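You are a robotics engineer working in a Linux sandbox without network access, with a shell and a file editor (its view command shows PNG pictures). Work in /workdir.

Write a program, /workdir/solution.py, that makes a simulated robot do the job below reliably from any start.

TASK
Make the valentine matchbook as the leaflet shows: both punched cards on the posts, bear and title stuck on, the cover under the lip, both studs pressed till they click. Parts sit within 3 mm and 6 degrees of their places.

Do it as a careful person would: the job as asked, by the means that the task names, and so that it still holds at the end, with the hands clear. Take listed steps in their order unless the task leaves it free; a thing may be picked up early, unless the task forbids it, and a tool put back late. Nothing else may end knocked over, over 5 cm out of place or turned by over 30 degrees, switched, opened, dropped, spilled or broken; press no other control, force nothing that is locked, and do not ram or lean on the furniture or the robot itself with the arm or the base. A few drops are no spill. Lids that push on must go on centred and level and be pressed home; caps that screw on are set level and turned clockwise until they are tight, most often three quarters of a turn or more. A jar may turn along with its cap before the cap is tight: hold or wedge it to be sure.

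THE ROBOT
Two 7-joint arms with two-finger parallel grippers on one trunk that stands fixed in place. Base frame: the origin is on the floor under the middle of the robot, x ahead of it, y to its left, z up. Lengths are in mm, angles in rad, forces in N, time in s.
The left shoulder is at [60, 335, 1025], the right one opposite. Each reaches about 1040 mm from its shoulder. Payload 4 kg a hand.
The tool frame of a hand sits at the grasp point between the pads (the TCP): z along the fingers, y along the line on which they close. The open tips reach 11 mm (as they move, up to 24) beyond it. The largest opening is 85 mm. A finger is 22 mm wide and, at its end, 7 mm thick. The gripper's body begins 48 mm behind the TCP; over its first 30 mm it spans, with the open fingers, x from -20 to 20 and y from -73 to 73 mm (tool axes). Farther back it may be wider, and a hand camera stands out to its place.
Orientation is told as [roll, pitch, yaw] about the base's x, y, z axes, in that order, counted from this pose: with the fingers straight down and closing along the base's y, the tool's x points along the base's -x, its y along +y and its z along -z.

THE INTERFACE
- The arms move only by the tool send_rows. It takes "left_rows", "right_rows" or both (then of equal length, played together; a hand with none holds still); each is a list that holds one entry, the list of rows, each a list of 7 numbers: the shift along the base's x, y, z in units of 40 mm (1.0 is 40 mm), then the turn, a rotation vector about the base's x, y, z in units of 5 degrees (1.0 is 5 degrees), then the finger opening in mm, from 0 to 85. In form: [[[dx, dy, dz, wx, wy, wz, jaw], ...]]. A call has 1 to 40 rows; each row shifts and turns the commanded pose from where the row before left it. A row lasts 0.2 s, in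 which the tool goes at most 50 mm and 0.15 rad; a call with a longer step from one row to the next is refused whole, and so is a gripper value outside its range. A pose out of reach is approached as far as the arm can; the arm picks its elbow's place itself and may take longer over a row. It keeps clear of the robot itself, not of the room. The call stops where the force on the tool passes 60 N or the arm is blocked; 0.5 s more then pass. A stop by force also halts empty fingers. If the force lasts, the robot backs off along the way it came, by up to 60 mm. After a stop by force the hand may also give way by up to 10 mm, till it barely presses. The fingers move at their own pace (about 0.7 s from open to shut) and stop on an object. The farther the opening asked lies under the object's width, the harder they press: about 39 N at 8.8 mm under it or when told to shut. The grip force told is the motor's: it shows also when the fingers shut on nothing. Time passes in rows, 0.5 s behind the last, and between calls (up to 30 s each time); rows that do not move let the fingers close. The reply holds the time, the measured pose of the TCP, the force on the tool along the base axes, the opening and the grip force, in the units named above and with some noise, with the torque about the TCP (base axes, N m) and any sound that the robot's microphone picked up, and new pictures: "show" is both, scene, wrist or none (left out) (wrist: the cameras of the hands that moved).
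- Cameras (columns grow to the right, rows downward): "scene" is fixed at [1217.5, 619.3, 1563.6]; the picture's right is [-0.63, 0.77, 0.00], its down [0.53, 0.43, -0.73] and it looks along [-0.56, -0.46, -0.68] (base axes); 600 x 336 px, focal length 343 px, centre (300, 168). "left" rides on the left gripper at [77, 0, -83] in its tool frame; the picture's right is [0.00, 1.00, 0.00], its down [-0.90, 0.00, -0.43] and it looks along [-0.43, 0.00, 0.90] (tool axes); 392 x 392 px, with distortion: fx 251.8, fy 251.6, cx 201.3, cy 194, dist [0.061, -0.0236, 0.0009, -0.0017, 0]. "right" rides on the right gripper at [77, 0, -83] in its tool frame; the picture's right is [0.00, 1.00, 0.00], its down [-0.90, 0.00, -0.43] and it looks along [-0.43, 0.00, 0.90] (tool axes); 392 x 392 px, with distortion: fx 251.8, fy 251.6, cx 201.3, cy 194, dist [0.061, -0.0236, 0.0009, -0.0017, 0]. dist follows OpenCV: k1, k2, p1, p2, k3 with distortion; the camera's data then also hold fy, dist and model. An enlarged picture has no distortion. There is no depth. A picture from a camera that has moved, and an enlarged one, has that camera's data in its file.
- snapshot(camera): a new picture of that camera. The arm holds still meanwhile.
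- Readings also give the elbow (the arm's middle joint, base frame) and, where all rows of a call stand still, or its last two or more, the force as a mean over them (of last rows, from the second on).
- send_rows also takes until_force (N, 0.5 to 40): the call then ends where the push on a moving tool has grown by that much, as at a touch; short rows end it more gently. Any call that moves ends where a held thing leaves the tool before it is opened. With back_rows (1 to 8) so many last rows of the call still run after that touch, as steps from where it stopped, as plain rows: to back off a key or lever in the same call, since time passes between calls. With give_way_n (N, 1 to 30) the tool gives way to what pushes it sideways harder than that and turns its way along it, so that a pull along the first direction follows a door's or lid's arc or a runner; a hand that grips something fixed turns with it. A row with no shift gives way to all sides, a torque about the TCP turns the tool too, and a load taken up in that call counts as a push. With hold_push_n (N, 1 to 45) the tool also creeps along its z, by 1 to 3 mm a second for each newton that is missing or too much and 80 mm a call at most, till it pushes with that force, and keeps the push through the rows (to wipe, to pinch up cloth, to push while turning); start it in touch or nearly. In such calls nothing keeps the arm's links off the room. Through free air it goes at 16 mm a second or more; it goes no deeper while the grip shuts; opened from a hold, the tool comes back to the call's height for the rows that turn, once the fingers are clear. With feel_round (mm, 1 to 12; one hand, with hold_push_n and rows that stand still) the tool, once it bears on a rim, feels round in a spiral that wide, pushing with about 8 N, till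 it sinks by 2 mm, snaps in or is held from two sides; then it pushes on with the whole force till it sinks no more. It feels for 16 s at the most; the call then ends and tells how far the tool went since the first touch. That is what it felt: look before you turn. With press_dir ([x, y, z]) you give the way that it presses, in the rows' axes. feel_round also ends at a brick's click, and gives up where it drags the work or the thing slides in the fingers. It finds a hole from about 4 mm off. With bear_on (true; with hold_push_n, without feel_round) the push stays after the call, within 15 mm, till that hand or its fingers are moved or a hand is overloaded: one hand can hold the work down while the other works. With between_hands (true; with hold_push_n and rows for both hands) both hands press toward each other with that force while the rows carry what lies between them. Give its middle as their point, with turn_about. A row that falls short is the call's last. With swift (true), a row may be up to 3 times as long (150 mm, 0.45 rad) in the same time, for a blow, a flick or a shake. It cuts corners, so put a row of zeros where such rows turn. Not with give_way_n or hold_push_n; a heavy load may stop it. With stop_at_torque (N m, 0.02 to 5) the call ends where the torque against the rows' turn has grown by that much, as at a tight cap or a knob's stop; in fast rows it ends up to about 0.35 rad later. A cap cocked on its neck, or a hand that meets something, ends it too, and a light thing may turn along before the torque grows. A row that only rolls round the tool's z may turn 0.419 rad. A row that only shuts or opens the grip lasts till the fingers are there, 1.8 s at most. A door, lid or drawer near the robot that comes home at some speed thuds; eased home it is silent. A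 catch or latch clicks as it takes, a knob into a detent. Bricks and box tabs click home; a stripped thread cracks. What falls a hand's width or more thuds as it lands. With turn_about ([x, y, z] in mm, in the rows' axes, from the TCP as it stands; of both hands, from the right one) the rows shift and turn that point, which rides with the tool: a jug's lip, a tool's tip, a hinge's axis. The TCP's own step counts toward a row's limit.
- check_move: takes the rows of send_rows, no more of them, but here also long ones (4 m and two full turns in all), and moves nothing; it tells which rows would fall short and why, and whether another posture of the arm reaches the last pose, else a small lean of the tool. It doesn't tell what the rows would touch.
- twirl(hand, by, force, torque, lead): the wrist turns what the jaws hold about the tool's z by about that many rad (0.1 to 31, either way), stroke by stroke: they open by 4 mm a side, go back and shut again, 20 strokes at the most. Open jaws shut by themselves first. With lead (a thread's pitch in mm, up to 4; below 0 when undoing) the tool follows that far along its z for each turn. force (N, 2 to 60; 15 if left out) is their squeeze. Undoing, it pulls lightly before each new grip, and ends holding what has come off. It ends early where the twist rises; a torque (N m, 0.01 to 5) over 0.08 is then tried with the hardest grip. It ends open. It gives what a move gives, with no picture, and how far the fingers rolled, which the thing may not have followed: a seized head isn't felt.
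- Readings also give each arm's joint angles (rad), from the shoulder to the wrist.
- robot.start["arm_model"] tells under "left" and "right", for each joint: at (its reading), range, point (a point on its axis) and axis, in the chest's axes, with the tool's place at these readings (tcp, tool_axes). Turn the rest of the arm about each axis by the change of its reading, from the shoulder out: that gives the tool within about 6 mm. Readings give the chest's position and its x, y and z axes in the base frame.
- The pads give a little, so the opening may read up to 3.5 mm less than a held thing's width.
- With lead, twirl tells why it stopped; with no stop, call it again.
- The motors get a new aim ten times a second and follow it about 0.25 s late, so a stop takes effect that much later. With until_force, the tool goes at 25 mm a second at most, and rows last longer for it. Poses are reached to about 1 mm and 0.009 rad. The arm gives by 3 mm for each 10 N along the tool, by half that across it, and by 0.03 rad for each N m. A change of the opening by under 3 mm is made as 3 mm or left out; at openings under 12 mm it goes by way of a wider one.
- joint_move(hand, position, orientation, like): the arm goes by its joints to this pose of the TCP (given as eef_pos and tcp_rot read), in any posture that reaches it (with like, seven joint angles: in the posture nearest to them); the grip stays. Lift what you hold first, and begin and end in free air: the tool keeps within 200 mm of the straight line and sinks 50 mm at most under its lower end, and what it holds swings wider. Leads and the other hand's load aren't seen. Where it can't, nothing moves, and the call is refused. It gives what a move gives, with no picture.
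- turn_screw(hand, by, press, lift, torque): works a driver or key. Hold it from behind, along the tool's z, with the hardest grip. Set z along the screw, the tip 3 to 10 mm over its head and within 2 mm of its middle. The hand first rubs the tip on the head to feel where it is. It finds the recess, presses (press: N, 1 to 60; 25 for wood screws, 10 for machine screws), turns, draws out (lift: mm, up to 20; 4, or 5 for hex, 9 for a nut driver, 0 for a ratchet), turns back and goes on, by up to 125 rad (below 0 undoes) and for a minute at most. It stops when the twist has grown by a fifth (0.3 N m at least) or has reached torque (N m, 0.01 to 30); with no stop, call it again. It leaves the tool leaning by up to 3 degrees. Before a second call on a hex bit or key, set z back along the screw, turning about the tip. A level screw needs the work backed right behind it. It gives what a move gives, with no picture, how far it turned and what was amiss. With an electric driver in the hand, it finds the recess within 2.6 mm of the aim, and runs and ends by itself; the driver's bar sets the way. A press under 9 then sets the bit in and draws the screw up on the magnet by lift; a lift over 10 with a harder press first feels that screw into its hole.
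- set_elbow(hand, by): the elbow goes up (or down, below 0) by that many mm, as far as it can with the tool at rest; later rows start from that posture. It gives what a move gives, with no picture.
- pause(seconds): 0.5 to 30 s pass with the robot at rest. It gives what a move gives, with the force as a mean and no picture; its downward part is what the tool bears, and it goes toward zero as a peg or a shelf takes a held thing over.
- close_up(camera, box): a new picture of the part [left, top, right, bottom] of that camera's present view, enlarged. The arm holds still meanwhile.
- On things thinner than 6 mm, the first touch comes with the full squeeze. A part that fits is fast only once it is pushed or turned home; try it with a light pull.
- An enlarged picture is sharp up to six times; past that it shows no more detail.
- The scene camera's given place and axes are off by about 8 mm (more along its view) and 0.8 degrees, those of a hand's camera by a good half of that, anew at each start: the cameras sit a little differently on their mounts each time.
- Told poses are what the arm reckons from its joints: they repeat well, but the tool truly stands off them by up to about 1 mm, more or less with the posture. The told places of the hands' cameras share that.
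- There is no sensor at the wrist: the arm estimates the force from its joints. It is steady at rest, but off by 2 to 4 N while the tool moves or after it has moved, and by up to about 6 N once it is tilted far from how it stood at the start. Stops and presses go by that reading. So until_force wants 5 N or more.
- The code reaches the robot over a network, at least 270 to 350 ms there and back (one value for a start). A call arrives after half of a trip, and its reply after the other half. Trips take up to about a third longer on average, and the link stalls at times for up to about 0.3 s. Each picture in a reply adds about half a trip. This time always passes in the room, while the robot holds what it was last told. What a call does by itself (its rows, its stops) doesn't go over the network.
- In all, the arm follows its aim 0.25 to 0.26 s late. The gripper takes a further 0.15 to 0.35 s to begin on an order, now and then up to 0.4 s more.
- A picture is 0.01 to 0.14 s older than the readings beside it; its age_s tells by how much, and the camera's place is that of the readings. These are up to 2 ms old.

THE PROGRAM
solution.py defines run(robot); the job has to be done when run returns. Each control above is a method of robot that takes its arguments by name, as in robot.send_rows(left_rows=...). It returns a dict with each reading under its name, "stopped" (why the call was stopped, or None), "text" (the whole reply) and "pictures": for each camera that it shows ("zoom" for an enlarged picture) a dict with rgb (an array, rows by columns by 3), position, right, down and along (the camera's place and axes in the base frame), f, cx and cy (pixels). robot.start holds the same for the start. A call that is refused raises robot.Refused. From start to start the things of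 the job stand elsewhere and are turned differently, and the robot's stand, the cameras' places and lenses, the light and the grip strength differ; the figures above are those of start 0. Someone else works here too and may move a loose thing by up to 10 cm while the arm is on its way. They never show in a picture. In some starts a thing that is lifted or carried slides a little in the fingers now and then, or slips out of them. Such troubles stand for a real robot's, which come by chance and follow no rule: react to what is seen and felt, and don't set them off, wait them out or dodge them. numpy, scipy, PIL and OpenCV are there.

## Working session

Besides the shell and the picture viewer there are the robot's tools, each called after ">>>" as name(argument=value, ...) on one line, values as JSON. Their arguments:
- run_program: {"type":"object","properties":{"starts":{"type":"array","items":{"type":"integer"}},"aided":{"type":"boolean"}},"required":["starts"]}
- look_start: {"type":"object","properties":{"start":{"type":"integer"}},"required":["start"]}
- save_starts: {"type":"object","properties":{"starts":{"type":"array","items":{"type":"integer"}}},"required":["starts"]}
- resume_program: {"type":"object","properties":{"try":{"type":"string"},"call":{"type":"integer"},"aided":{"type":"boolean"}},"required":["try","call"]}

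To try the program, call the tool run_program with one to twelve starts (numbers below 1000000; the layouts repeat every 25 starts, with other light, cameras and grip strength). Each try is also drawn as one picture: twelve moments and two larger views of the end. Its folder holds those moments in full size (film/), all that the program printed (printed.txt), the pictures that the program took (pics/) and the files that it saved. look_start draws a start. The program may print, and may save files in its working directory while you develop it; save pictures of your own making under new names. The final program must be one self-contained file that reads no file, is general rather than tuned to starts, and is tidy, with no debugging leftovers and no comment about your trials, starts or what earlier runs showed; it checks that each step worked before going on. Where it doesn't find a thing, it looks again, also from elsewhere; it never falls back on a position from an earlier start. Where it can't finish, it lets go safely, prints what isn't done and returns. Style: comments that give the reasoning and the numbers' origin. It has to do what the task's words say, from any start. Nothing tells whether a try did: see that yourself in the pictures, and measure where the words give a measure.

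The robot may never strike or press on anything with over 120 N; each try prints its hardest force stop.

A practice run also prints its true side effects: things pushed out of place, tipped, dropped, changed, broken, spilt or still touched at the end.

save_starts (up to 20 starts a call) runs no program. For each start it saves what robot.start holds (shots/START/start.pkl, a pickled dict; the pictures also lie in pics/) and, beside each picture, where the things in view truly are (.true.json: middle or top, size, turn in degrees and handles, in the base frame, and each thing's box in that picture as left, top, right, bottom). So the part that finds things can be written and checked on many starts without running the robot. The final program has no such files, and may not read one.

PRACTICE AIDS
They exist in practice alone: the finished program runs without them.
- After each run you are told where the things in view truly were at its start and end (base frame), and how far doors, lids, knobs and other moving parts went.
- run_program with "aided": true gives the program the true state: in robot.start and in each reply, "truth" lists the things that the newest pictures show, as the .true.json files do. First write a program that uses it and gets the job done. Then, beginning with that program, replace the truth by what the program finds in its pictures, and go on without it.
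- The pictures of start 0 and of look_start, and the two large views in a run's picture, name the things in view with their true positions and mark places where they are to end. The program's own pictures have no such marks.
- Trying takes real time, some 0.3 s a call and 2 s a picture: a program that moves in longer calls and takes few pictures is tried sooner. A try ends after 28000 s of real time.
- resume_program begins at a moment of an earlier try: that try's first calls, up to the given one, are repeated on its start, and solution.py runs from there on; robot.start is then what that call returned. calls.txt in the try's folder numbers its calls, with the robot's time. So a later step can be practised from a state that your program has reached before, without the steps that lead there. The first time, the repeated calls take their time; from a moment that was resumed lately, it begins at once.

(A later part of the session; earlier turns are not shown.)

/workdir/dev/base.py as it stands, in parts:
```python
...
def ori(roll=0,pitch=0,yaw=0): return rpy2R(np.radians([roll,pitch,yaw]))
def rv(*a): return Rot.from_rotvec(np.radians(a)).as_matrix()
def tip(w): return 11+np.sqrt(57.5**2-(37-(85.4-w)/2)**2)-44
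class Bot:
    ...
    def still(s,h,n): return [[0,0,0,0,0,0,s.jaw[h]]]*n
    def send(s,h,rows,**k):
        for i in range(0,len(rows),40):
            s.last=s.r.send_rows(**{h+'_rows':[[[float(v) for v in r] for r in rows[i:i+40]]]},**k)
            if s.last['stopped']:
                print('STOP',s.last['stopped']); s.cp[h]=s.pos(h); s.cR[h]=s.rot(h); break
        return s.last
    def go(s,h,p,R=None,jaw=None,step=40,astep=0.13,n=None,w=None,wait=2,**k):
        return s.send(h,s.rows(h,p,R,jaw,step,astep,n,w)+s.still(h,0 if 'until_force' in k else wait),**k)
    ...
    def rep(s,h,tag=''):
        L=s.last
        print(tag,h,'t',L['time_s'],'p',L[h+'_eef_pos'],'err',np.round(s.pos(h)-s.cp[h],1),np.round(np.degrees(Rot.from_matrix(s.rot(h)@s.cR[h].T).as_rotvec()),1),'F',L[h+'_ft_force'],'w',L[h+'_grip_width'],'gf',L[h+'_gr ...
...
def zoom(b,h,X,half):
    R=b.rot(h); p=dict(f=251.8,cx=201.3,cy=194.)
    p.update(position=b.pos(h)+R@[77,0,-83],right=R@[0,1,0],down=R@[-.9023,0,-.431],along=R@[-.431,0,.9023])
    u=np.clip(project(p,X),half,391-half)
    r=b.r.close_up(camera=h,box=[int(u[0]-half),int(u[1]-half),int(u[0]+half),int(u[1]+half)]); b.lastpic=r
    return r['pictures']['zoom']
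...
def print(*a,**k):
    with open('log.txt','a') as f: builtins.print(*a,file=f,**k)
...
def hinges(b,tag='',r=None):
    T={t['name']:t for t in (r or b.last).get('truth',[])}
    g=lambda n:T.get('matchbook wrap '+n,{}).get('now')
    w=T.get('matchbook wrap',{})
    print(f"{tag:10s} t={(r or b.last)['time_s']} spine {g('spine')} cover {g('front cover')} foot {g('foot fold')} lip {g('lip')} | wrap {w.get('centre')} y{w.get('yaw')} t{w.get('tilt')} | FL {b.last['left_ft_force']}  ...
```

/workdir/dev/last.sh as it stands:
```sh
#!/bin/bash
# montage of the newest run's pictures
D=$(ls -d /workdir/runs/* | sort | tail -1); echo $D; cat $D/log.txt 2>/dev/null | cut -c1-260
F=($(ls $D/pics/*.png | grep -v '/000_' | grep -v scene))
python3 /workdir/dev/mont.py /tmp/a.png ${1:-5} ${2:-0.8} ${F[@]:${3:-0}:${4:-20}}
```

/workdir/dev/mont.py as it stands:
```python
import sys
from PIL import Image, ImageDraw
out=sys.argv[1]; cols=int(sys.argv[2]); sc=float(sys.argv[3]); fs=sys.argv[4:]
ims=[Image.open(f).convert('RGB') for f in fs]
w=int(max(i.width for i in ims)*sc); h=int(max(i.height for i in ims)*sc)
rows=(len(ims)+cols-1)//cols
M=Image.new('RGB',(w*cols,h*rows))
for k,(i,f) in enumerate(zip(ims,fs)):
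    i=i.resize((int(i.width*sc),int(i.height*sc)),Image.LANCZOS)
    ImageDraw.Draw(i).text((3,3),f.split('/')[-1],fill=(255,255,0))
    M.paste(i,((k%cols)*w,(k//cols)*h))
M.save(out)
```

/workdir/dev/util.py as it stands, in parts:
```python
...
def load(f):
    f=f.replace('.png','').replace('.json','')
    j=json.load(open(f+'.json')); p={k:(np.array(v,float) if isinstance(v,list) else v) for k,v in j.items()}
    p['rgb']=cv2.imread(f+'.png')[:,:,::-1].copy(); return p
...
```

View /tmp/a.png

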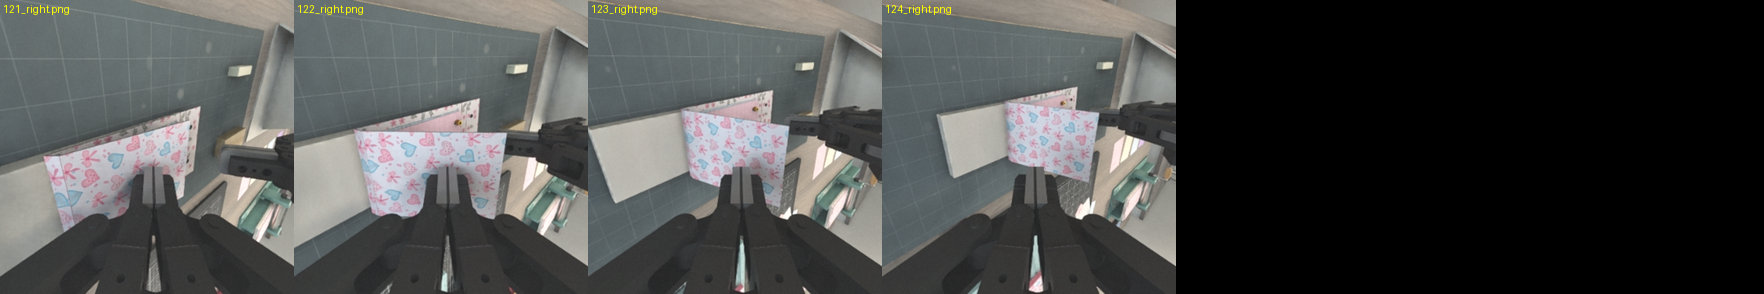

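```bash
cd /workdir && python3 - <<'EOF'
import json,glob,pickle,numpy as np
names={}
for s in range(20):
    T={}
    for f in glob.glob(f'shots/{s}/pics/*.true.json'):
        d=json.load(open(f)); d=d if isinstance(d,list) else d['things']
        for t in d: T[t['name']]=t
    if 'grey project board' not in T: continue
    W=np.array(T['grey project board']['centre'])+[5,30,0]
    for n,t in T.items():
        if 'leaf' in n or 'stand' in n or 'instr' in n: print(s,W[:2],n,np.array(t['centre'])-[W[0],W[1],0],t['size'],t['yaw'],t['tilt'],t['foot_top_z'])
        elif 'size' in t:
            c=np.array(t['centre'])-[W[0],W[1],0]
            if c[0]-max(t['size'][:2])/2<260 and abs(c[1])<650: names.setdefault(n,[]).append((int(c[0]),int(c[1]),t['foot_top_z'][1],t['size'][:2]))
for n,v in names.items():
    a=np.array([x[:3] for x in v]); print(n,len(v),a.min(0),a.max(0),v[0][3])
EOF
```

```text
1 [640. -30.] matchbook leaflet [ -7. 509. 883.] [420.0, 193.0, 265.0] -95.0 0 [750.0, 1015.0]
3 [690.  20.] matchbook leaflet [ 20. 537. 883.] [420.0, 193.0, 265.0] -90.0 0 [750.0, 1015.0]
4 [690. -80.] matchbook leaflet [ -8. 488. 883.] [420.0, 193.0, 265.0] -93.0 0 [750.0, 1015.0]
5 [640. -80.] matchbook leaflet [ -4. 478. 883.] [420.0, 193.0, 265.0] -97.0 0 [750.0, 1015.0]
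7 [690. -80.] matchbook leaflet [-22. 519. 883.] [420.0, 193.0, 265.0] -91.0 0 [750.0, 1015.0]
8 [640.  20.] matchbook leaflet [  3. 522. 883.] [420.0, 193.0, 265.0] -87.0 0 [750.0, 1015.0]
9 [690. -30.] matchbook leaflet [-13. 522. 883.] [420.0, 193.0, 265.0] -91.0 0 [750.0, 1015.0]
10 [640. -30.] matchbook leaflet [  3. 514. 883.] [420.0, 193.0, 265.0] -95.0 0 [750.0, 1015.0]
11 [690. -80.] matchbook leaflet [-27. 480. 883.] [420.0, 193.0, 265.0] -93.0 0 [750.0, 1015.0]
14 [ 690. -130.] matchbook leaflet [ -4. 516. 883.] [420.0, 193.0, 265.0] -88.0 0 [750.0, 1015.0]
15 [640.  20.] matchbook leaflet [ -1. 482. 883.] [420.0, 193.0, 265.0] -90.0 0 [750.0, 1015.0]
16 [590. -30.] matchbook leaflet [-17. 472. 883.] [420.0, 193.0, 265.0] -87.0 0 [750.0, 1015.0]
17 [640. -30.] matchbook leaflet [-30. 514. 883.] [420.0, 193.0, 265.0] -90.0 0 [750.0, 1015.0]
18 [640.  20.] matchbook leaflet [  3. 507. 883.] [420.0, 193.0, 265.0] -91.0 0 [750.0, 1015.0]
19 [690.  70.] matchbook leaflet [-19. 526. 883.] [420.0, 193.0, 265.0] -86.0 0 [750.0, 1015.0]
blue punched card 19 [ 35. 185. 771.] [ 35. 185. 771.] [58.0, 96.0]
pink punched card 19 [  35. -245.  771.] [  35. -245.  771.] [58.0, 96.0]
padded bear sticker 19 [-60. 168. 772.] [-60. 169. 772.] [26.0, 65.0]
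padded title sticker 19 [ -60. -265.  772.] [ -60. -265.  772.] [56.0, 14.0]
red press stud 19 [-114. -246.  766.] [103. 129. 774.] [14.0, 14.0]
matchbook wrap 19 [  0.   0. 769.] [  0.   0. 769.] [70.0, 104.0]
grey project board 19 [ -5. -30. 770.] [ -5. -30. 770.] [540.0, 200.0]
cream library card 2 [192. 445. 750.] [192. 445. 750.] [62.0, 104.0]
pink library card 4 [195. 365. 750.] [195. 365. 750.] [62.0, 104.0]
blue library card 1 [195. 525. 750.] [195. 525. 750.] [62.0, 104.0]
floral card scrap 5 [ 196. -174.  756.] [ 196. -174.  756.] [34.0, 25.0]
word sticker 1 [ 156. -425.  751.] [ 156. -425.  751.] [48.0, 11.0]
```

```bash
cd /workdir && cat >> dev/base.py <<'EOF'
def lean(az,tilt,yaw):
    a=np.radians(az); return rv(*(tilt*np.array([-np.sin(a),np.cos(a),0])))@ori(0,0,yaw)
def spin(b,h,p,R,turn,**k):
    """go to (p,R), taking the yaw the way round that is nearest to `turn` degrees"""
    w=Rot.from_matrix(R@b.cR[h].T).as_rotvec()
    n=max(2,int(np.ceil(abs(turn)/60))); R0_=b.cR[h]; p0=b.cp[h]
    D=Rot.from_matrix(R@(R0_@rv(0,0,-turn)).T).as_rotvec(); rows=[]
    for i in range(1,n+1):
        f=i/n; rows+=b.rows(h,p0+(np.asarray(p)-p0)*f,Rot.from_rotvec(D*f).as_matrix()@R0_@rv(0,0,-turn*f),**k)
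    return b.send(h,rows+b.still(h,1))
EOF
cat > dev/e1.py <<'EOF'
def run(robot):
    b=Bot(robot); h='left'; b.jaw['right']=0
    W=np.array([641,-29.7,0])
    RL=lean(135,50,135)
    def atl(y,z): return W+[0,y,z]-RL@[-11,0,tip(0)]
    b.go(h,[600,100,880]); spin(b,h,atl(46,830),RL,-135,jaw=0); b.rep(h)
    b.go(h,atl(46,775),RL,step=15); b.rep(h)
    b.go(h,atl(46,765),RL,step=1,until_force=6); b.rep(h)
    b.go(h,b.cp[h]-[0,0,4],RL,step=1,wait=3); b.rep(h,'press')
    h='right'
    def pose(y,z,roll,pitch,w):
        R=rv(roll,0,0)@ori(0,-pitch,0); return W+[0,y,z]-R@[0,-w/2,tip(w)],R,w
    b.go(h,*pose(-155,830,45,0,30)); b.go(h,*pose(-151,765,45,0,30),step=15); b.go(h,*pose(-144,764.5,45,0,30),step=3); b.rep(h)
    def cov(t1,t2,d,roll,pitch,w,off=0.5):
        a=np.radians(t1); c=np.radians(t1+t2)
        return pose(-52-7*np.cos(a)-d*np.cos(c)-off*np.sin(c),768.5+7*np.sin(a)+d*np.sin(c)-off*np.cos(c),roll,pitch,w)
    def path(L,step=8):
        rows=[]
        for k in L: rows+=b.rows(h,*cov(*k),step=step)
        b.send(h,rows+b.still(h,2),show='both'); hinges(b,str(L[-1][:2])); b.rep(h,'       ')
    path([(3,3,84.5,45,0,30,4),(8,7,83,45,0,30,3),(17,13,78,45,15,30,2),(32,13,75,45,30,30)])
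    path([(32,13,75,45,30,20),(32,13,75,45,30,10),(32,13,75,45,30,0)],step=3)
    b.go(h,b.cp[h],n=3); b.rep(h)
    path([(c-11,11,75,90-c,30,0) for c in (60,75,90,100,108)])
    path([(t,103-t,75,-13,30,0) for t in (80,60)],step=2)
    path([(t,103-t,75,-13,30,0) for t in (40,20,0)],step=2)
    path([(t,103-t,75,-13,30,0) for t in (20,35,52)],step=2)
    path([(52,52,75,-13,30,w) for w in (10,20,30)],step=3)
    path([(56,56,72,5,20,30),(62,62,68,25,10,30),(70,70,65,45,0,30)])
    path([(72,72,62,45,0,w) for w in (20,10,0)],step=3)
    path([(78,78,60,45,0,0,3)])
    b.go('left',b.cp['left']+[-20,25,30],step=8,show='both'); hinges(b,'left off')
    path([(85,85,55,45,0,0,4)])
    b.go(h,b.cp[h]-[0,0,25],step=1,until_force=6,show='both'); hinges(b,'down'); b.rep(h)
    b.go(h,b.cp[h]-[0,0,3],step=1,show='both'); hinges(b,'down3'); b.rep(h)
EOF
cat dev/base.py dev/e1.py > solution.py
```

```text
(no output)
```

>>> resume_program(try="014_start0", call=72, aided=true)

```text
start 0: the program ran to its end; ended at 193 s after 23 calls; force stops 0; side effects: mb book cover is still touched; picture: runs/016_start0/film.png
truly, at the start (base frame, mm): blue punched card middle [675.0, 155.0, 771.0], turned 178.0 degrees; pink punched card middle [675.0, -275.0, 771.0], turned -178.0 degrees; padded bear sticker middle [580.0, 139.0, 771.0], turned -180.0 degrees; padded title sticker middle [580.0, -295.0, 771.0], turned -180.0 degrees; red press stud middle [496.0, -331.0, 757.0], turned -90.0 degrees; red press stud middle [743.0, -141.0, 758.0], turned -2.0 degrees; matchbook wrap lip middle [640.0, 41.0, 768.0], turned to 0.0 degrees (shut 90.0, open 0.0); matchbook wrap front cover middle [640.0, -133.0, 768.0], turned to -0.0 degrees (shut 90.0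, open 0.0); matchbook wrap foot fold middle [640.0, 26.0, 768.0], turned to 0.0 degrees (shut 90.0, open 0.0); matchbook wrap spine middle [640.0, -85.0, 768.0], turned to -0.0 degrees (shut 90.0, open 0.0); matchbook wrap middle [640.0, -30.0, 768.0], turned -180.0 degrees; grey project board middle [635.0, -60.0, 760.0], turned -90.0 degrees
truly, at the end (base frame, mm): blue punched card middle [640.0, -28.0, 770.0], turned -180.0 degrees; pink punched card middle [640.0, -27.0, 771.0], turned -179.0 degrees; padded bear sticker middle [639.0, -38.0, 772.0], turned 175.0 degrees; red press stud middle [743.0, -141.0, 758.0], turned -2.0 degrees; matchbook wrap front cover middle [640.0, -41.0, 774.0], turned to 125.4 degrees (shut 90.0, open 0.0); matchbook wrap middle [640.0, -29.0, 768.0], turned -180.0 degrees; grey project board middle [635.0, -60.0, 760.0], turned -90.0 degrees; matchbook wrap spine middle [640.0, -83.0, 771.0], turned to 54.4 degrees (shut 90.0, open 0.0); matchbook wrap lip middle [640.0, 42.0, 769.0], turned to -0.0 degrees (shut 90.0, open 0.0); matchbook wrap foot fold middle [640.0, 27.0, 769.0], turned to 0.4 degrees (shut 90.0, open 0.0); floral card scrap middle [836.0, -203.0, 756.0], turned -92.0 degrees; decorated library card middle [918.0, -128.0, 765.0], turned -68.0 degrees; black craft mat middle [949.0, -100.0, 753.0], turned -90.0 degrees; envelope cutout middle [913.0, 135.0, 757.0], turned -90.0 degrees; scoring board middle [970.0, -87.0, 762.0], turned -89.0 degrees; black jar lid middle [963.0, 58.0, 769.0], turned -89.0 degrees
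truly, parts that move: matchbook wrap lip turns from 90 (shut) to 0 (open) degrees: 0 at the start, 0 to 0 on the way, -0 at the end; matchbook wrap front cover turns from 90 (shut) to 0 (open) degrees: -0 at the start, -0 to 125.6 on the way, 125.4 at the end; matchbook wrap foot fold turns from 90 (shut) to 0 (open) degrees: 0 at the start, 0 to 0.4 on the way, 0.4 at the end; matchbook wrap spine turns from 90 (shut) to 0 (open) degrees: -0 at the start, -0.2 to 79.1 on the way, 54.4 at the end
```

```bash
cd /workdir && dev/last.sh 5 0.9 0 24
```

```text
/workdir/runs/016_start0
 left t 133.9 p [633.3, 24.5, 855.1] err [0.4 0.1 1.1] [ 0.1 -0.2 -0.2] F [-1.4, -0.6, 0.8] w 0.0 gf 26.4 []
 left t 136.0 p [633.2, 24.5, 799.9] err [0.3 0.1 0.9] [ 0.1 -0.2 -0.2] F [-0.8, 1.1, 1.9] w 0.0 gf 26.1 []
STOP stopped in row 10 (left hand): the force on the tool changed by as much as was asked; the commanded pose now lies on the row's line, as far along as the tool got
 left t 139.1 p [633.7, 24.3, 795.2] err [0. 0. 0.] [0. 0. 0.] F [-0.2, 0.0, 0.2] w 0.0 gf 29.0 []
press left t 141.3 p [634.0, 24.1, 795.0] err [ 0.3 -0.2  3.8] [-0.1 -0.1  0.2] F [-2.5, 0.8, 5.6] w 0.0 gf 29.3 []
 right t 149.2 p [640.9, -180.5, 791.5] err [-0.1 -0.6 -0.4] [-0.  -0.1  0.1] F [0.4, 0.5, 1.7] w 29.9 gf 0.0 []
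(32, 13)   t=152.8 spine 31.4 cover 13.2 foot 0.2 lip 0.0 | wrap [641.0, -30.0, 768.0] y-180.0 t0 | FL [-2.1, 0.5, 5.4] FR [1.0, -0.4, 1.8]
        right t 152.8 p [628.9, -145.6, 849.7] err [-0.2 -0.6 -0.3] [0. 0. 0.] F [1.0, -0.4, 1.8] w 29.9 gf 0.6 []
(32, 13)   t=155.5 spine 30.6 cover 13.7 foot 0.4 lip 0.0 | wrap [641.0, -30.0, 768.0] y-180.0 t0 | FL [-2.0, 0.4, 5.4] FR [1.7, -0.6, 4.8]
        right t 155.5 p [629.0, -156.3, 839.2] err [ 0.1 -0.4 -0.5] [ 0.2  0.  -0. ] F [1.7, -0.6, 4.8] w 0.8 gf 30.5 []
 right t 157.6 p [628.9, -156.4, 839.1] err [ 0.  -0.5 -0.6] [ 0.2  0.  -0. ] F [1.9, -0.6, 4.9] w 1.3 gf 31.4 []
(97, 11)   t=162.3 spine 79.1 cover 29.8 foot 0.4 lip 0.0 | wrap [641.0, -30.0, 769.0] y180.0 t0 | FL [-1.1, 0.1, 5.2] FR [0.5, -2.2, 4.1]
        right t 162.3 p [628.5, -51.9, 866.6] err [-0.4 -0.2 -0.3] [-0.3  0.  -0.1] F [0.5, -2.2, 4.1] w 1.3 gf 30.5 []
(60, 43)   t=165.4 spine 62.9 cover 39.8 foot 0.4 lip 0.0 | wrap [641.0, -30.0, 768.0] y-180.0 t0 | FL [-0.9, 0.0, 5.1] FR [1.9, 0.8, 4.6]
        right t 165.4 p [629.0, -63.8, 868.9] err [0.1 0.3 0.7] [ 0.1 -0.2  0.1] F [1.9, 0.8, 4.6] w 0.8 gf 31.5 []
(0, 103)   t=168.1 spine -0.2 cover 103.2 foot 0.4 lip 0.0 | wrap [641.0, -30.0, 768.0] y-180.0 t0 | FL [-0.7, 0.0, 5.1] FR [0.0, -0.2, 6.4]
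        right t 168.1 p [629.0, -67.3, 862.5] err [0.1 0.3 0.4] [ 0.1 -0.2  0.2] F [0.0, -0.2, 6.4] w 0.8 gf 31.3 []
(52, 51)   t=170.6 spine 37.8 cover 65.6 foot 0.4 lip 0.0 | wrap [641.0, -30.0, 769.0] y180.0 t0 | FL [-1.0, 0.1, 5.2] FR [0.3, -2.0, 2.3]
        right t 170.6 p [628.9, -65.1, 866.9] err [ 0.  -0.2 -0.7] [-0.1 -0.1  0.1] F [0.3, -2.0, 2.3] w 0.8 gf 31.3 []
(52, 52)   t=173.6 spine 34.6 cover 70.0 foot 0.4 lip -0.0 | wrap [641.0, -30.0, 768.0] y-180.0 t0 | FL [-1.0, 0.0, 5.1] FR [1.4, 0.8, 2.4]
        right t 173.6 p [629.4, -49.4, 862.8] err [ 0.3 -0.3 -0.8] [-0.1 -0.1  0.2] F [1.4, 0.8, 2.4] w 30.4 gf 0.1 []
(70, 70)   t=176.9 spine 49.3 cover 91.5 foot 0.4 lip -0.0 | wrap [641.0, -30.0, 768.0] y-180.0 t0 | FL [-0.9, 0.0, 4.9] FR [0.2, -0.9, 2.8]
        right t 176.9 p [641.5, -40.9, 844.2] err [ 0.5 -0.1 -0.4] [0.  0.2 0.1] F [0.2, -0.9, 2.8] w 30.4 gf 0.1 []
(72, 72)   t=179.8 spine 50.0 cover 94.6 foot 0.4 lip -0.0 | wrap [641.0, -30.0, 768.0] y-180.0 t0 | FL [-1.0, 0.1, 5.2] FR [0.2, 1.2, 3.5]
        right t 179.8 p [641.4, -51.5, 828.9] err [ 0.4 -0.4 -0.2] [0.  0.1 0.1] F [0.2, 1.2, 3.5] w 0.0 gf 28.6 []
(78, 78)   t=181.8 spine 54.4 cover 100.9 foot 0.4 lip -0.0 | wrap [641.0, -30.0, 768.0] y-180.0 t0 | FL [-1.0, 0.1, 5.2] FR [1.7, 0.3, 3.5]
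        right t 181.8 p [641.2, -46.6, 818.9] err [ 0.2  0.1 -0.7] [0.  0.1 0.2] F [1.7, 0.3, 3.5] w 0.0 gf 29.3 []
left off   t=184.5 spine 53.6 cover 101.1 foot 0.4 lip -0.0 | wrap [640.0, -29.0, 768.0] y-180.0 t0 | FL [-0.8, -1.0, 0.1] FR [1.7, 0.2, 3.5]
(85, 85)   t=186.4 spine 55.6 cover 113.0 foot 0.4 lip -0.0 | wrap [640.0, -29.0, 768.0] y-180.0 t0 | FL [-0.7, -0.9, 0.0] FR [1.0, -0.1, 3.2]
        right t 186.4 p [641.6, -46.2, 805.0] err [ 0.6 -0.2 -1.1] [0.  0.1 0.2] F [1.0, -0.1, 3.2] w 0.0 gf 29.5 []
STOP stopped in row 16 (right hand): the force on the tool changed by as much as was asked; the commanded pose now lies on the row's line, as far along as the tool got
down       t=190.8 spine 54.1 cover 125.6 foot 0.4 lip -0.0 | wrap [640.0, -29.0, 768.0] y-180.0 t0 | FL [-0.7, -0.9, 0.1] FR [0.9, -0.3, 4.4]
 right t 190.8 p [641.7, -46.4, 794.8] err [0. 0. 0.] [0. 0. 0.] F [0.9, -0.3, 4.4] w 0.0 gf 29.4 []
down3      t=192.9 spine 54.4 cover 125.4 foot 0.4 lip -0.0 | wrap [640.0, -29.0, 768.0] y-180.0 t0 | FL [-0.7, -1.0, 0.1] FR [-0.1, -0.8, 8.4]
 right t 192.9 p [641.7, -46.4, 794.7] err [0.  0.  2.9] [0.2 0.  0.1] F [-0.1, -0.8, 8.4] w 0.0 gf 28.5 []
```

View /tmp/a.png

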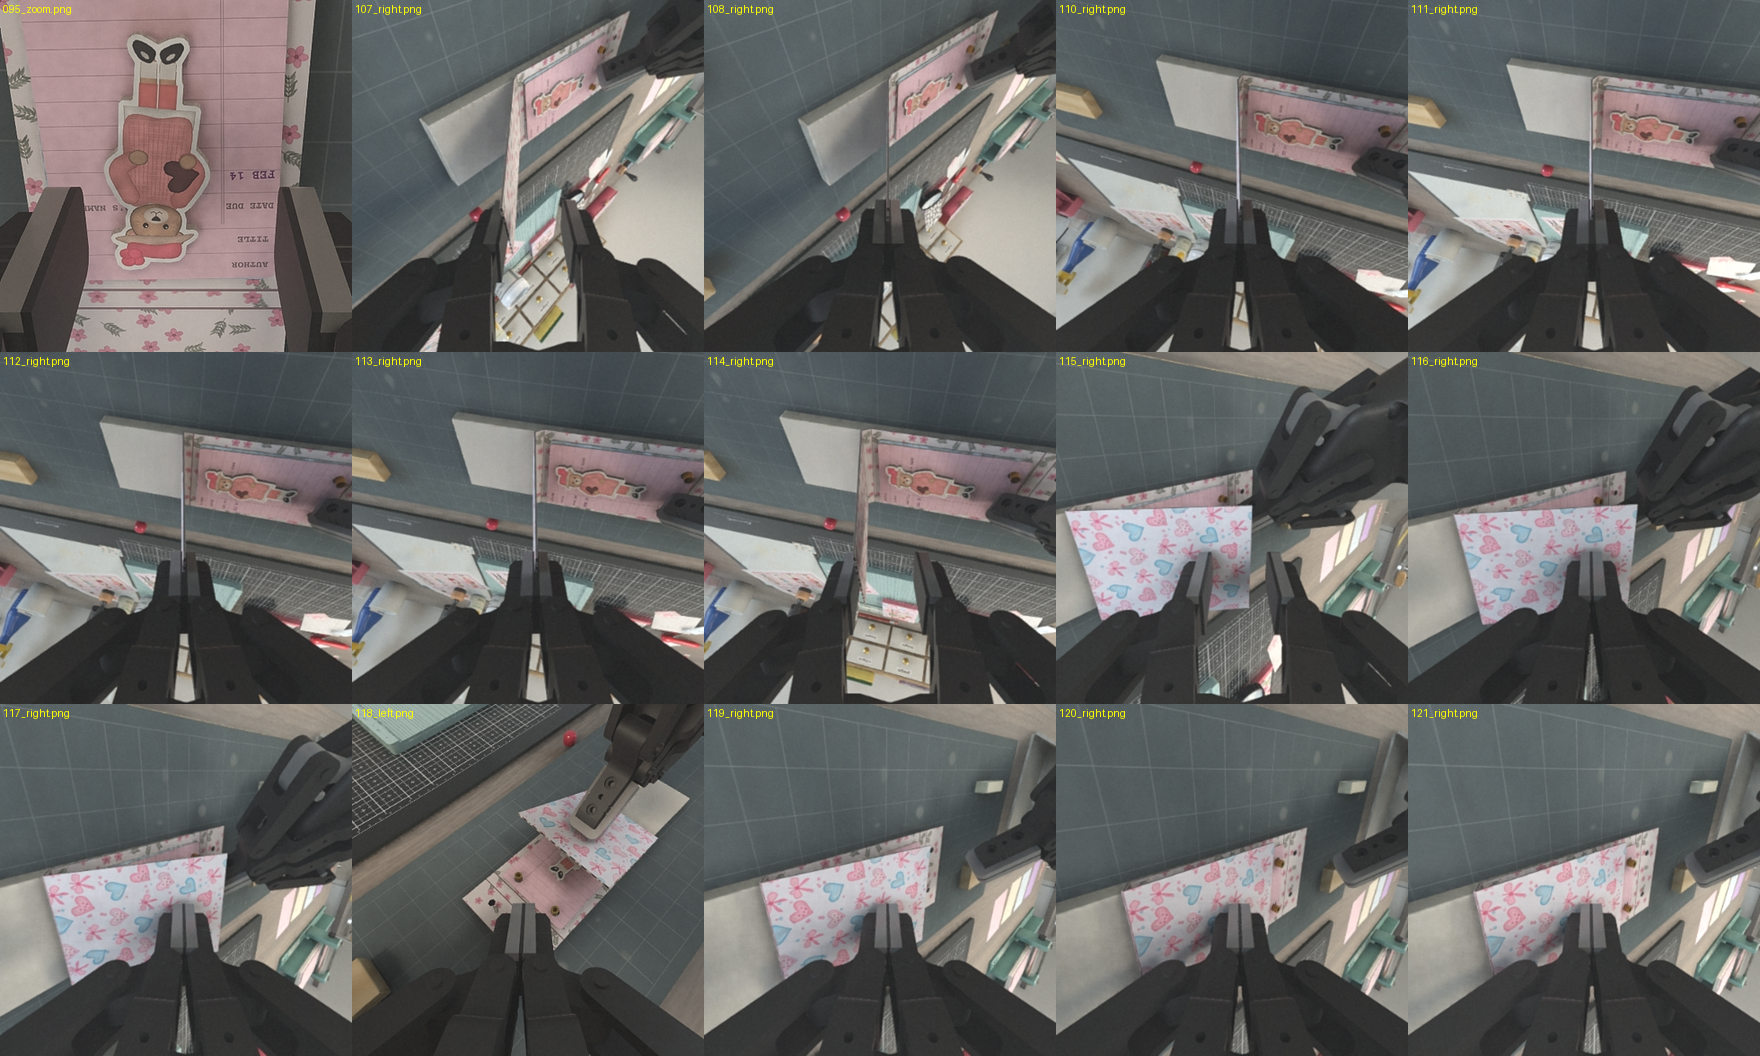

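```bash
cd /workdir && cat > dev/e1.py <<'EOF'
def run(robot):
    b=Bot(robot); h='left'; b.jaw['right']=0
    W=np.array([641,-29.7,0])
    RL=lean(135,50,135)
    def atl(y,z): return W+[0,y,z]-RL@[-11,0,tip(0)]
    b.go(h,[600,100,880]); spin(b,h,atl(46,830),RL,-135,jaw=0)
    b.go(h,atl(46,775),RL,step=15)
    b.go(h,atl(46,765),RL,step=1,until_force=6)
    b.go(h,b.cp[h]-[0,0,4],RL,step=1,wait=3); b.rep(h,'press')
    h='right'
    def pose(y,z,roll,pitch,w):
        R=rv(roll,0,0)@ori(0,-pitch,0); return W+[0,y,z]-R@[0,-w/2,tip(w)],R,w
    b.go(h,*pose(-155,830,45,0,30)); b.go(h,*pose(-151,765,45,0,30),step=15); b.go(h,*pose(-144,764.5,45,0,30),step=3); b.rep(h)
    def cov(t1,t2,d,roll,pitch,w,off=0.5):
        a=np.radians(t1); c=np.radians(t1+t2)
        return pose(-52-7*np.cos(a)-d*np.cos(c)-off*np.sin(c),768.5+7*np.sin(a)+d*np.sin(c)-off*np.cos(c),roll,pitch,w)
    def path(L,step=8):
        rows=[]
        for k in L: rows+=b.rows(h,*cov(*k),step=step)
        b.send(h,rows+b.still(h,2),show='both'); hinges(b,str(L[-1][:2]))
    path([(3,3,84.5,45,0,30,4),(8,7,83,45,0,30,3),(17,13,78,45,0,30,2),(32,13,75,45,0,30)]+[(c-10,10,75,45,0,30) for c in (60,75,90,105,118)])
    path([(95,7,75,30,10,30),(85,5,75,15,20,30),(77,3,75,10,30,30)])
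    path([(77,3,75,10,30,w) for w in (20,10,0,0,0)],step=3)
    path([(t,80-t,75,10,30,0) for t in (60,40,20,0)],step=2)
    path([(0,c,75,90-c,30,0) for c in (90,100,109)])
    path([(t,107-t,75,-17,30,0) for t in (20,35,52)],step=2)
    path([(52,55,75,-17,30,w) for w in (10,20,30)],step=3)
    path([(56,56,72,5,20,30),(62,62,68,25,10,30),(70,70,65,45,0,30)])
    path([(72,72,62,45,0,w) for w in (20,10,0)],step=3)
    path([(78,78,60,45,0,0,3)])
    b.go('left',b.cp['left']+[-20,25,40],step=8,show='both'); hinges(b,'left off')
    path([(85,85,55,45,0,0,4)])
    b.go(h,b.cp[h]-[0,0,25],step=1,until_force=6,show='both'); hinges(b,'down'); b.rep(h)
    b.go(h,b.cp[h]-[0,0,3],step=1,show='both'); hinges(b,'down3'); b.rep(h)
    h='left'; R=lean(180,45,270)
    def inner(x,y,z,w=30): return W+[x,y,z]-R@[-11,-w/2,tip(w)],R,w
    def outer(x,y,z,w=0): return W+[x,y,z]-R@[-11,-w/2-7,tip(w)],R,w
    spin(b,h,inner(-45,90,820)[0],R,135,jaw=30); b.rep(h)
    b.go(h,*inner(-39,74,765),step=12); b.go(h,*inner(-31,74,764.5),step=3,show='both'); b.rep(h); hinges(b,'under')
    def lp(L,step=4):
        rows=[]
        for k in L: rows+=b.rows(h,*k,step=step)
        b.send(h,rows+b.still(h,2),show='both'); hinges(b,'lip')
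    def arc(a,r=22): a=np.radians(a); return 52+r*np.cos(a),768.5+r*np.sin(a)
    lp([inner(-31,arc(a)[0],arc(a)[1]-4) for a in (10,20,30,45)])
    lp([inner(-31,arc(a)[0],arc(a)[1]-2) for a in (60,75,90)])
    lp([inner(-31,arc(a)[0],arc(a)[1]+3) for a in (100,)])
    lp([outer(x,*arc(100),w) for x,w in ((-28,20),(-22,10),(-15,0),(-15,0),(-15,0))])
    lp([outer(-15,*arc(a)) for a in (115,130)])
    lp([outer(-15,38,781)],step=1)
    b.go(h,outer(-15,38,773)[0],step=0.7,until_force=6,show='both'); hinges(b,'down'); b.rep(h)
    b.go(h,b.cp[h]-[0,0,3],step=1,show='both'); hinges(b,'down3'); b.rep(h)
    zoom(b,h,W+[5,43,777],60)
    zoom(b,'right',W+[5,43,777],60)
EOF
cat dev/base.py dev/e1.py > solution.py
```

```text
(no output)
```

>>> resume_program(try="014_start0", call=72, aided=true)

```text
start 0: the program ran to its end; ended at 224 s after 35 calls; force stops 0; side effects: mb book cover is still touched; mb book foot is still touched; mb card pink is still touched; picture: runs/017_start0/film.png
truly, at the start (base frame, mm): blue punched card middle [675.0, 155.0, 771.0], turned 178.0 degrees; pink punched card middle [675.0, -275.0, 771.0], turned -178.0 degrees; padded bear sticker middle [580.0, 139.0, 771.0], turned -180.0 degrees; padded title sticker middle [580.0, -295.0, 771.0], turned -180.0 degrees; red press stud middle [496.0, -331.0, 757.0], turned -90.0 degrees; red press stud middle [743.0, -141.0, 758.0], turned -2.0 degrees; matchbook wrap lip middle [640.0, 41.0, 768.0], turned to 0.0 degrees (shut 90.0, open 0.0); matchbook wrap front cover middle [640.0, -133.0, 768.0], turned to -0.0 degrees (shut 90.0, open 0.0); matchbook wrap foot fold middle [640.0, 26.0, 768.0], turned to 0.0 degrees (shut 90.0, open 0.0); matchbook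 wrap spine middle [640.0, -85.0, 768.0], turned to -0.0 degrees (shut 90.0, open 0.0); matchbook wrap middle [640.0, -30.0, 768.0], turned -180.0 degrees; grey project board middle [635.0, -60.0, 760.0], turned -90.0 degrees
truly, at the end (base frame, mm): blue punched card middle [647.0, -31.0, 770.0], turned 170.0 degrees; pink punched card middle [648.0, -29.0, 771.0], turned 171.0 degrees; matchbook wrap front cover middle [646.0, -41.0, 774.0], turned to 105.8 degrees (shut 90.0, open 0.0); matchbook wrap middle [647.0, -32.0, 768.0], turned 171.0 degrees; grey project board middle [635.0, -60.0, 760.0], turned -90.0 degrees; matchbook wrap spine middle [638.0, -84.0, 772.0], turned to 74.9 degrees (shut 90.0, open 0.0); matchbook wrap foot fold middle [656.0, 23.0, 770.0], turned to 22.4 degrees (shut 90.0, open 0.0); matchbook wrap lip middle [658.0, 37.0, 776.0], turned to 0.9 degrees (shut 90.0, open 0.0); floral card scrap middle [836.0, -203.0, 756.0], turned -92.0 degrees; decorated library card middle [918.0, -128.0, 765.0], turned -68.0 degrees; black craft mat middle [949.0, -100.0, 753.0], turned -90.0 degrees; envelope cutout middle [913.0, 135.0, 757.0], turned -90.0 degrees; scoring board middle [970.0, -87.0, 762.0], turned -89.0 degrees; black jar lid middle [963.0, 58.0, 769.0], turned -89.0 degrees; heart matchbook middle [1009.0, -38.0, 772.0], turned -89.0 degrees; heart matchbook cover middle [1009.0, -38.0, 776.0], turned to -0.0 degrees (shut 0.0, open 165.0)
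truly, parts that move: matchbook wrap lip turns from 90 (shut) to 0 (open) degrees: 0 at the start, 0 to 8.7 on the way, 0.9 at the end; matchbook wrap front cover turns from 90 (shut) to 0 (open) degrees: -0 at the start, -0 to 107.3 on the way, 105.8 at the end; matchbook wrap foot fold turns from 90 (shut) to 0 (open) degrees: 0 at the start, 0 to 99.2 on the way, 22.4 at the end; matchbook wrap spine turns from 90 (shut) to 0 (open) degrees: -0 at the start, -0 to 107.5 on the way, 74.9 at the end; heart matchbook cover turns from 0 (shut) to 165 (open) degrees: -0 at the start, -0 to -0 on the way, -0 at the end
```

```bash
cd /workdir && dev/last.sh 4 1 14 24
```

```text
/workdir/runs/017_start0
STOP stopped in row 10 (left hand): the force on the tool changed by as much as was asked; the commanded pose now lies on the row's line, as far along as the tool got
press left t 141.3 p [634.2, 24.0, 795.1] err [ 0.5 -0.3  3.9] [0.2 0.1 0.1] F [-1.1, -0.1, 7.1] w 0.0 gf 28.8 []
 right t 149.2 p [641.1, -180.7, 791.2] err [ 0.1 -0.8 -0.7] [ 0.1  0.2 -0. ] F [0.2, 0.5, 1.9] w 29.9 gf 0.2 []
(108, 10)  t=155.4 spine 107.5 cover 9.4 foot 0.1 lip 0.0 | wrap [641.0, -30.0, 768.0] y-180.0 t0 | FL [-0.1, -1.0, 6.8] FR [0.4, -1.5, 3.8]
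(77, 3)    t=158.6 spine 76.3 cover 3.5 foot 0.1 lip 0.0 | wrap [641.0, -30.0, 768.0] y-180.0 t0 | FL [-0.1, -0.9, 6.8] FR [0.8, -1.3, 0.6]
(77, 3)    t=161.7 spine 75.4 cover 4.1 foot 0.1 lip 0.0 | wrap [641.0, -30.0, 768.0] y-180.0 t0 | FL [0.5, -1.3, 6.5] FR [-1.7, -1.4, 4.4]
(0, 80)    t=164.8 spine 10.2 cover 68.7 foot 0.1 lip 0.0 | wrap [641.0, -30.0, 768.0] y-180.0 t0 | FL [0.4, -1.2, 6.6] FR [-0.8, 0.8, 6.0]
(0, 109)   t=168.0 spine 1.2 cover 107.3 foot 0.1 lip 0.0 | wrap [641.0, -30.0, 768.0] y-180.0 t0 | FL [0.7, -1.1, 7.0] FR [0.3, -0.6, 4.8]
(52, 55)   t=170.7 spine 45.0 cover 62.2 foot 0.1 lip -0.0 | wrap [641.0, -30.0, 768.0] y-180.0 t0 | FL [0.9, -1.4, 6.7] FR [-3.2, -1.8, 2.1]
(52, 55)   t=173.4 spine 42.7 cover 64.7 foot 0.1 lip -0.0 | wrap [641.0, -30.0, 768.0] y-180.0 t0 | FL [0.8, -1.3, 7.3] FR [0.9, 0.0, 2.1]
(70, 70)   t=177.0 spine 57.9 cover 82.3 foot 0.1 lip -0.0 | wrap [641.0, -30.0, 768.0] y-180.0 t0 | FL [0.6, -1.3, 6.9] FR [0.2, -0.5, 2.2]
(72, 72)   t=179.9 spine 60.5 cover 84.3 foot 0.1 lip -0.0 | wrap [641.0, -30.0, 768.0] y-180.0 t0 | FL [0.6, -1.3, 7.0] FR [0.5, 1.1, 3.7]
(78, 78)   t=181.8 spine 65.5 cover 90.0 foot 0.1 lip -0.0 | wrap [641.0, -30.0, 768.0] y-180.0 t0 | FL [0.6, -1.3, 7.0] FR [1.4, 0.1, 4.0]
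left off   t=184.8 spine 65.2 cover 89.8 foot 0.2 lip -0.0 | wrap [641.0, -29.0, 768.0] y-179.0 t0 | FL [-0.9, -0.9, 1.3] FR [1.5, 0.2, 3.9]
(85, 85)   t=186.7 spine 71.2 cover 97.9 foot 0.2 lip -0.0 | wrap [641.0, -29.0, 768.0] y-179.0 t0 | FL [-0.9, -0.9, 1.2] FR [1.0, 0.1, 3.7]
STOP stopped in row 16 (right hand): the force on the tool changed by as much as was asked; the commanded pose now lies on the row's line, as far along as the tool got
down       t=191.0 spine 74.7 cover 105.9 foot 0.2 lip -0.0 | wrap [641.0, -29.0, 768.0] y-179.0 t0 | FL [-0.9, -0.9, 1.3] FR [0.1, -0.4, 5.4]
 right t 191.0 p [640.5, -46.6, 795.2] err [0. 0. 0.] [0. 0. 0.] F [0.1, -0.4, 5.4] w 0.0 gf 29.2 []
down3      t=193.1 spine 74.9 cover 105.9 foot 0.2 lip -0.0 | wrap [641.0, -29.0, 768.0] y-179.0 t0 | FL [-0.9, -1.0, 1.3] FR [-0.8, -0.9, 9.1]
 right t 193.1 p [640.6, -46.5, 795.0] err [0.1 0.1 2.8] [0.1 0.  0.1] F [-0.8, -0.9, 9.1] w 0.0 gf 29.4 []
 left t 198.0 p [589.7, 70.8, 846.8] err [-0.1 -0.5 -0.6] [-0.8 -0.1 -0.3] F [-0.6, -1.0, -0.8] w 29.9 gf 0.0 []
 left t 202.0 p [603.9, 55.1, 791.5] err [ 0.1 -0.2 -0.4] [-0.8 -0.1 -0.4] F [-2.2, 1.0, -0.5] w 29.9 gf 0.0 []
under      t=202.0 spine 74.9 cover 105.8 foot 1.8 lip 0.4 | wrap [641.0, -29.0, 768.0] y-179.0 t0 | FL [-2.2, 1.0, -0.5] FR [-0.5, -0.7, 9.1]
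lip        t=204.6 spine 74.9 cover 105.9 foot 41.7 lip 8.7 | wrap [641.0, -29.0, 768.0] y-180.0 t0 | FL [-2.1, -0.1, -0.3] FR [0.1, -0.3, 8.9]
lip        t=207.3 spine 74.9 cover 105.9 foot 92.1 lip 5.3 | wrap [641.0, -29.0, 768.0] y-180.0 t0 | FL [-0.1, 0.0, 0.4] FR [0.1, -0.4, 8.9]
lip        t=209.2 spine 75.0 cover 105.7 foot 99.2 lip 5.5 | wrap [642.0, -29.0, 768.0] y180.0 t0 | FL [-0.3, -1.3, 0.9] FR [0.4, -0.1, 8.8]
lip        t=212.3 spine 75.1 cover 105.7 foot 52.7 lip 0.9 | wrap [647.0, -32.0, 768.0] y171.0 t0 | FL [-2.1, -0.6, 0.3] FR [1.8, -0.3, 8.3]
lip        t=214.7 spine 75.0 cover 105.7 foot 52.7 lip 0.9 | wrap [647.0, -32.0, 768.0] y171.0 t0 | FL [1.2, -0.2, 0.5] FR [1.8, -0.3, 8.3]
lip        t=217.2 spine 75.0 cover 105.7 foot 52.7 lip 0.9 | wrap [647.0, -32.0, 768.0] y171.0 t0 | FL [-0.1, -2.2, -0.1] FR [1.8, -0.3, 8.3]
down       t=220.7 spine 75.0 cover 105.8 foot 38.1 lip 0.9 | wrap [647.0, -32.0, 768.0] y171.0 t0 | FL [1.3, -2.1, 1.9] FR [1.8, -0.4, 8.3]
 left t 220.7 p [613.6, 19.0, 793.8] err [-0.2 -0.3 -1.3] [-0.8 -0.1 -0. ] F [1.3, -2.1, 1.9] w 0.0 gf 31.2 []
down3      t=222.8 spine 74.9 cover 105.8 foot 22.6 lip 0.9 | wrap [647.0, -32.0, 768.0] y171.0 t0 | FL [1.6, -2.6, 3.3] FR [1.7, -0.4, 8.4]
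 left t 222.8 p [613.6, 19.0, 791.6] err [-0.2 -0.3 -0.5] [-0.8 -0.2 -0. ] F [1.6, -2.6, 3.3] w 0.0 gf 31.9 []
```

View /tmp/a.png

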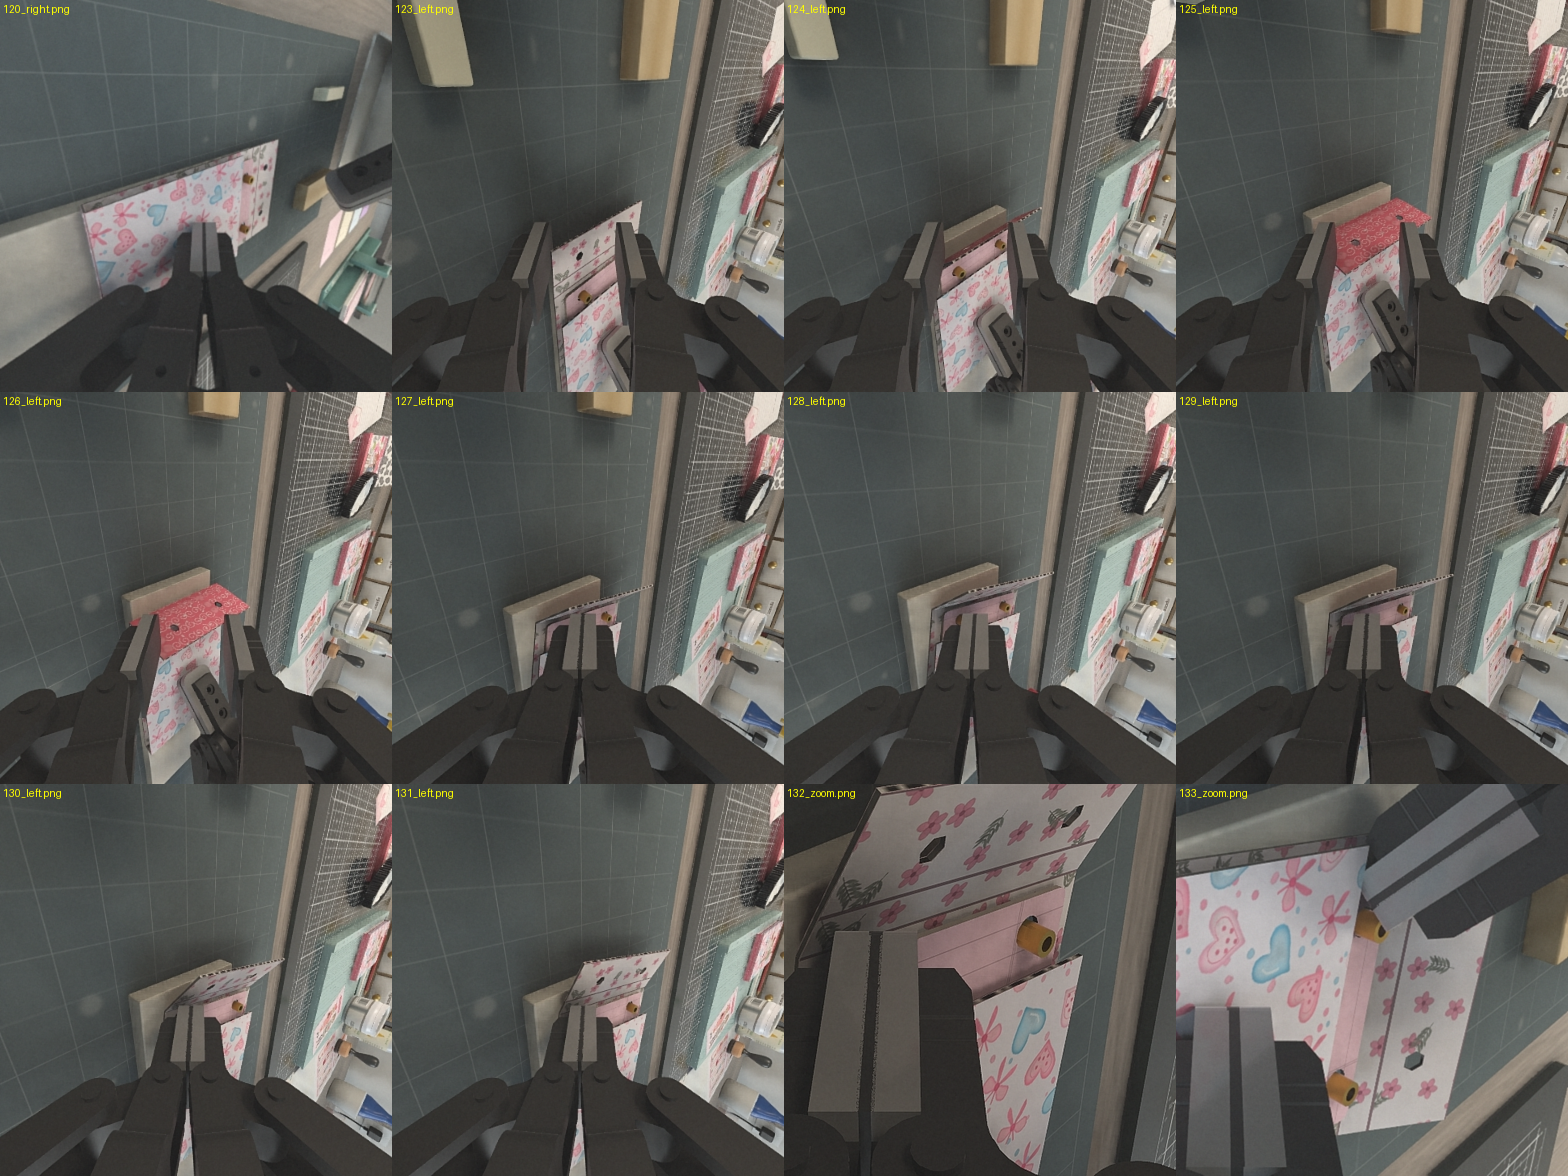

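```bash
cd /workdir && python3 - <<'EOF'
s=open('dev/e1.py').read()
s=s.replace("for c in (60,75,90,105,118)","for c in (60,75,90,105,118,128)").replace("for c in (90,100,109)","for c in (90,98)")
s=s.replace("path([(t,107-t,75,-17,30,0) for t in (20,35,52)],step=2)","path([(t,98-t,75,-8,30,0) for t in (20,35,52)],step=2)")
s=s.replace("path([(52,55,75,-17,30,w) for w in (10,20,30)],step=3)","path([(52,46,75,-8,30,w) for w in (10,20,30)],step=3)")
s=s.replace("path([(95,7,75,30,10,30)","path([(105,7,75,40,5,30),(95,7,75,30,10,30)")
s=s.replace("path([(72,72,62,","path([(72,72,65,").replace("(78,78,60,","(78,78,65,").replace("(85,85,55,","(85,85,65,")
s=s.replace("b.go(h,b.cp[h]-[0,0,3],step=1,show='both'); hinges(b,'down3'); b.rep(h)\n    h='left'","b.go(h,b.cp[h]-[0,0,6],step=1,show='both'); hinges(b,'down3'); b.rep(h)\n    h='left'")
i=s.index("    h='left'; R=lean(180")
s=s[:i]+'''    h='left'; R=lean(135,50,225); X=-24
    def inner(y,z,w=30): return W+[X,y,z]-R@[-11,-w/2,tip(w)],R,w
    def outer(y,z,w=0): return W+[X,y,z]-R@[-11,-w/2-7,tip(w)],R,w
    spin(b,h,inner(95,820)[0],R,90,jaw=30); b.rep(h)
    b.go(h,*inner(88,765.5),step=12); b.go(h,*inner(79,765),step=3,show='both'); b.rep(h); hinges(b,'under')
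    def lp(L,step=4):
        rows=[]
        for k in L: rows+=b.rows(h,*k,step=step)
        b.send(h,rows+b.still(h,2),show='both'); hinges(b,'lip')
    def arc(a,r=22): a=np.radians(a); return 52+r*np.cos(a),768.5+r*np.sin(a)
    lp([inner(*arc(a,r)) for a,r in ((5,26),(20,24.5),(35,23),(45,22))])
    lp([inner(*arc(a)) for a in (60,75,90)])
    lp([inner(*arc(a)) for a in (105,120,128)])
    lp([inner(*arc(128),w) for w in (20,10,0,0,0)])
    lp([outer(37.5,781)],step=1)
    b.go(h,outer(37.5,773)[0],step=0.7,until_force=6,show='both'); hinges(b,'down'); b.rep(h)
    b.go(h,b.cp[h]-[0,0,3],step=1,show='both'); hinges(b,'down3'); b.rep(h)
    zoom(b,h,W+[5,43,777],60)
    zoom(b,'right',W+[5,43,777],60)
'''
open('dev/e1.py','w').write(s)
EOF
cat dev/base.py dev/e1.py > solution.py
```

```text
(no output)
```

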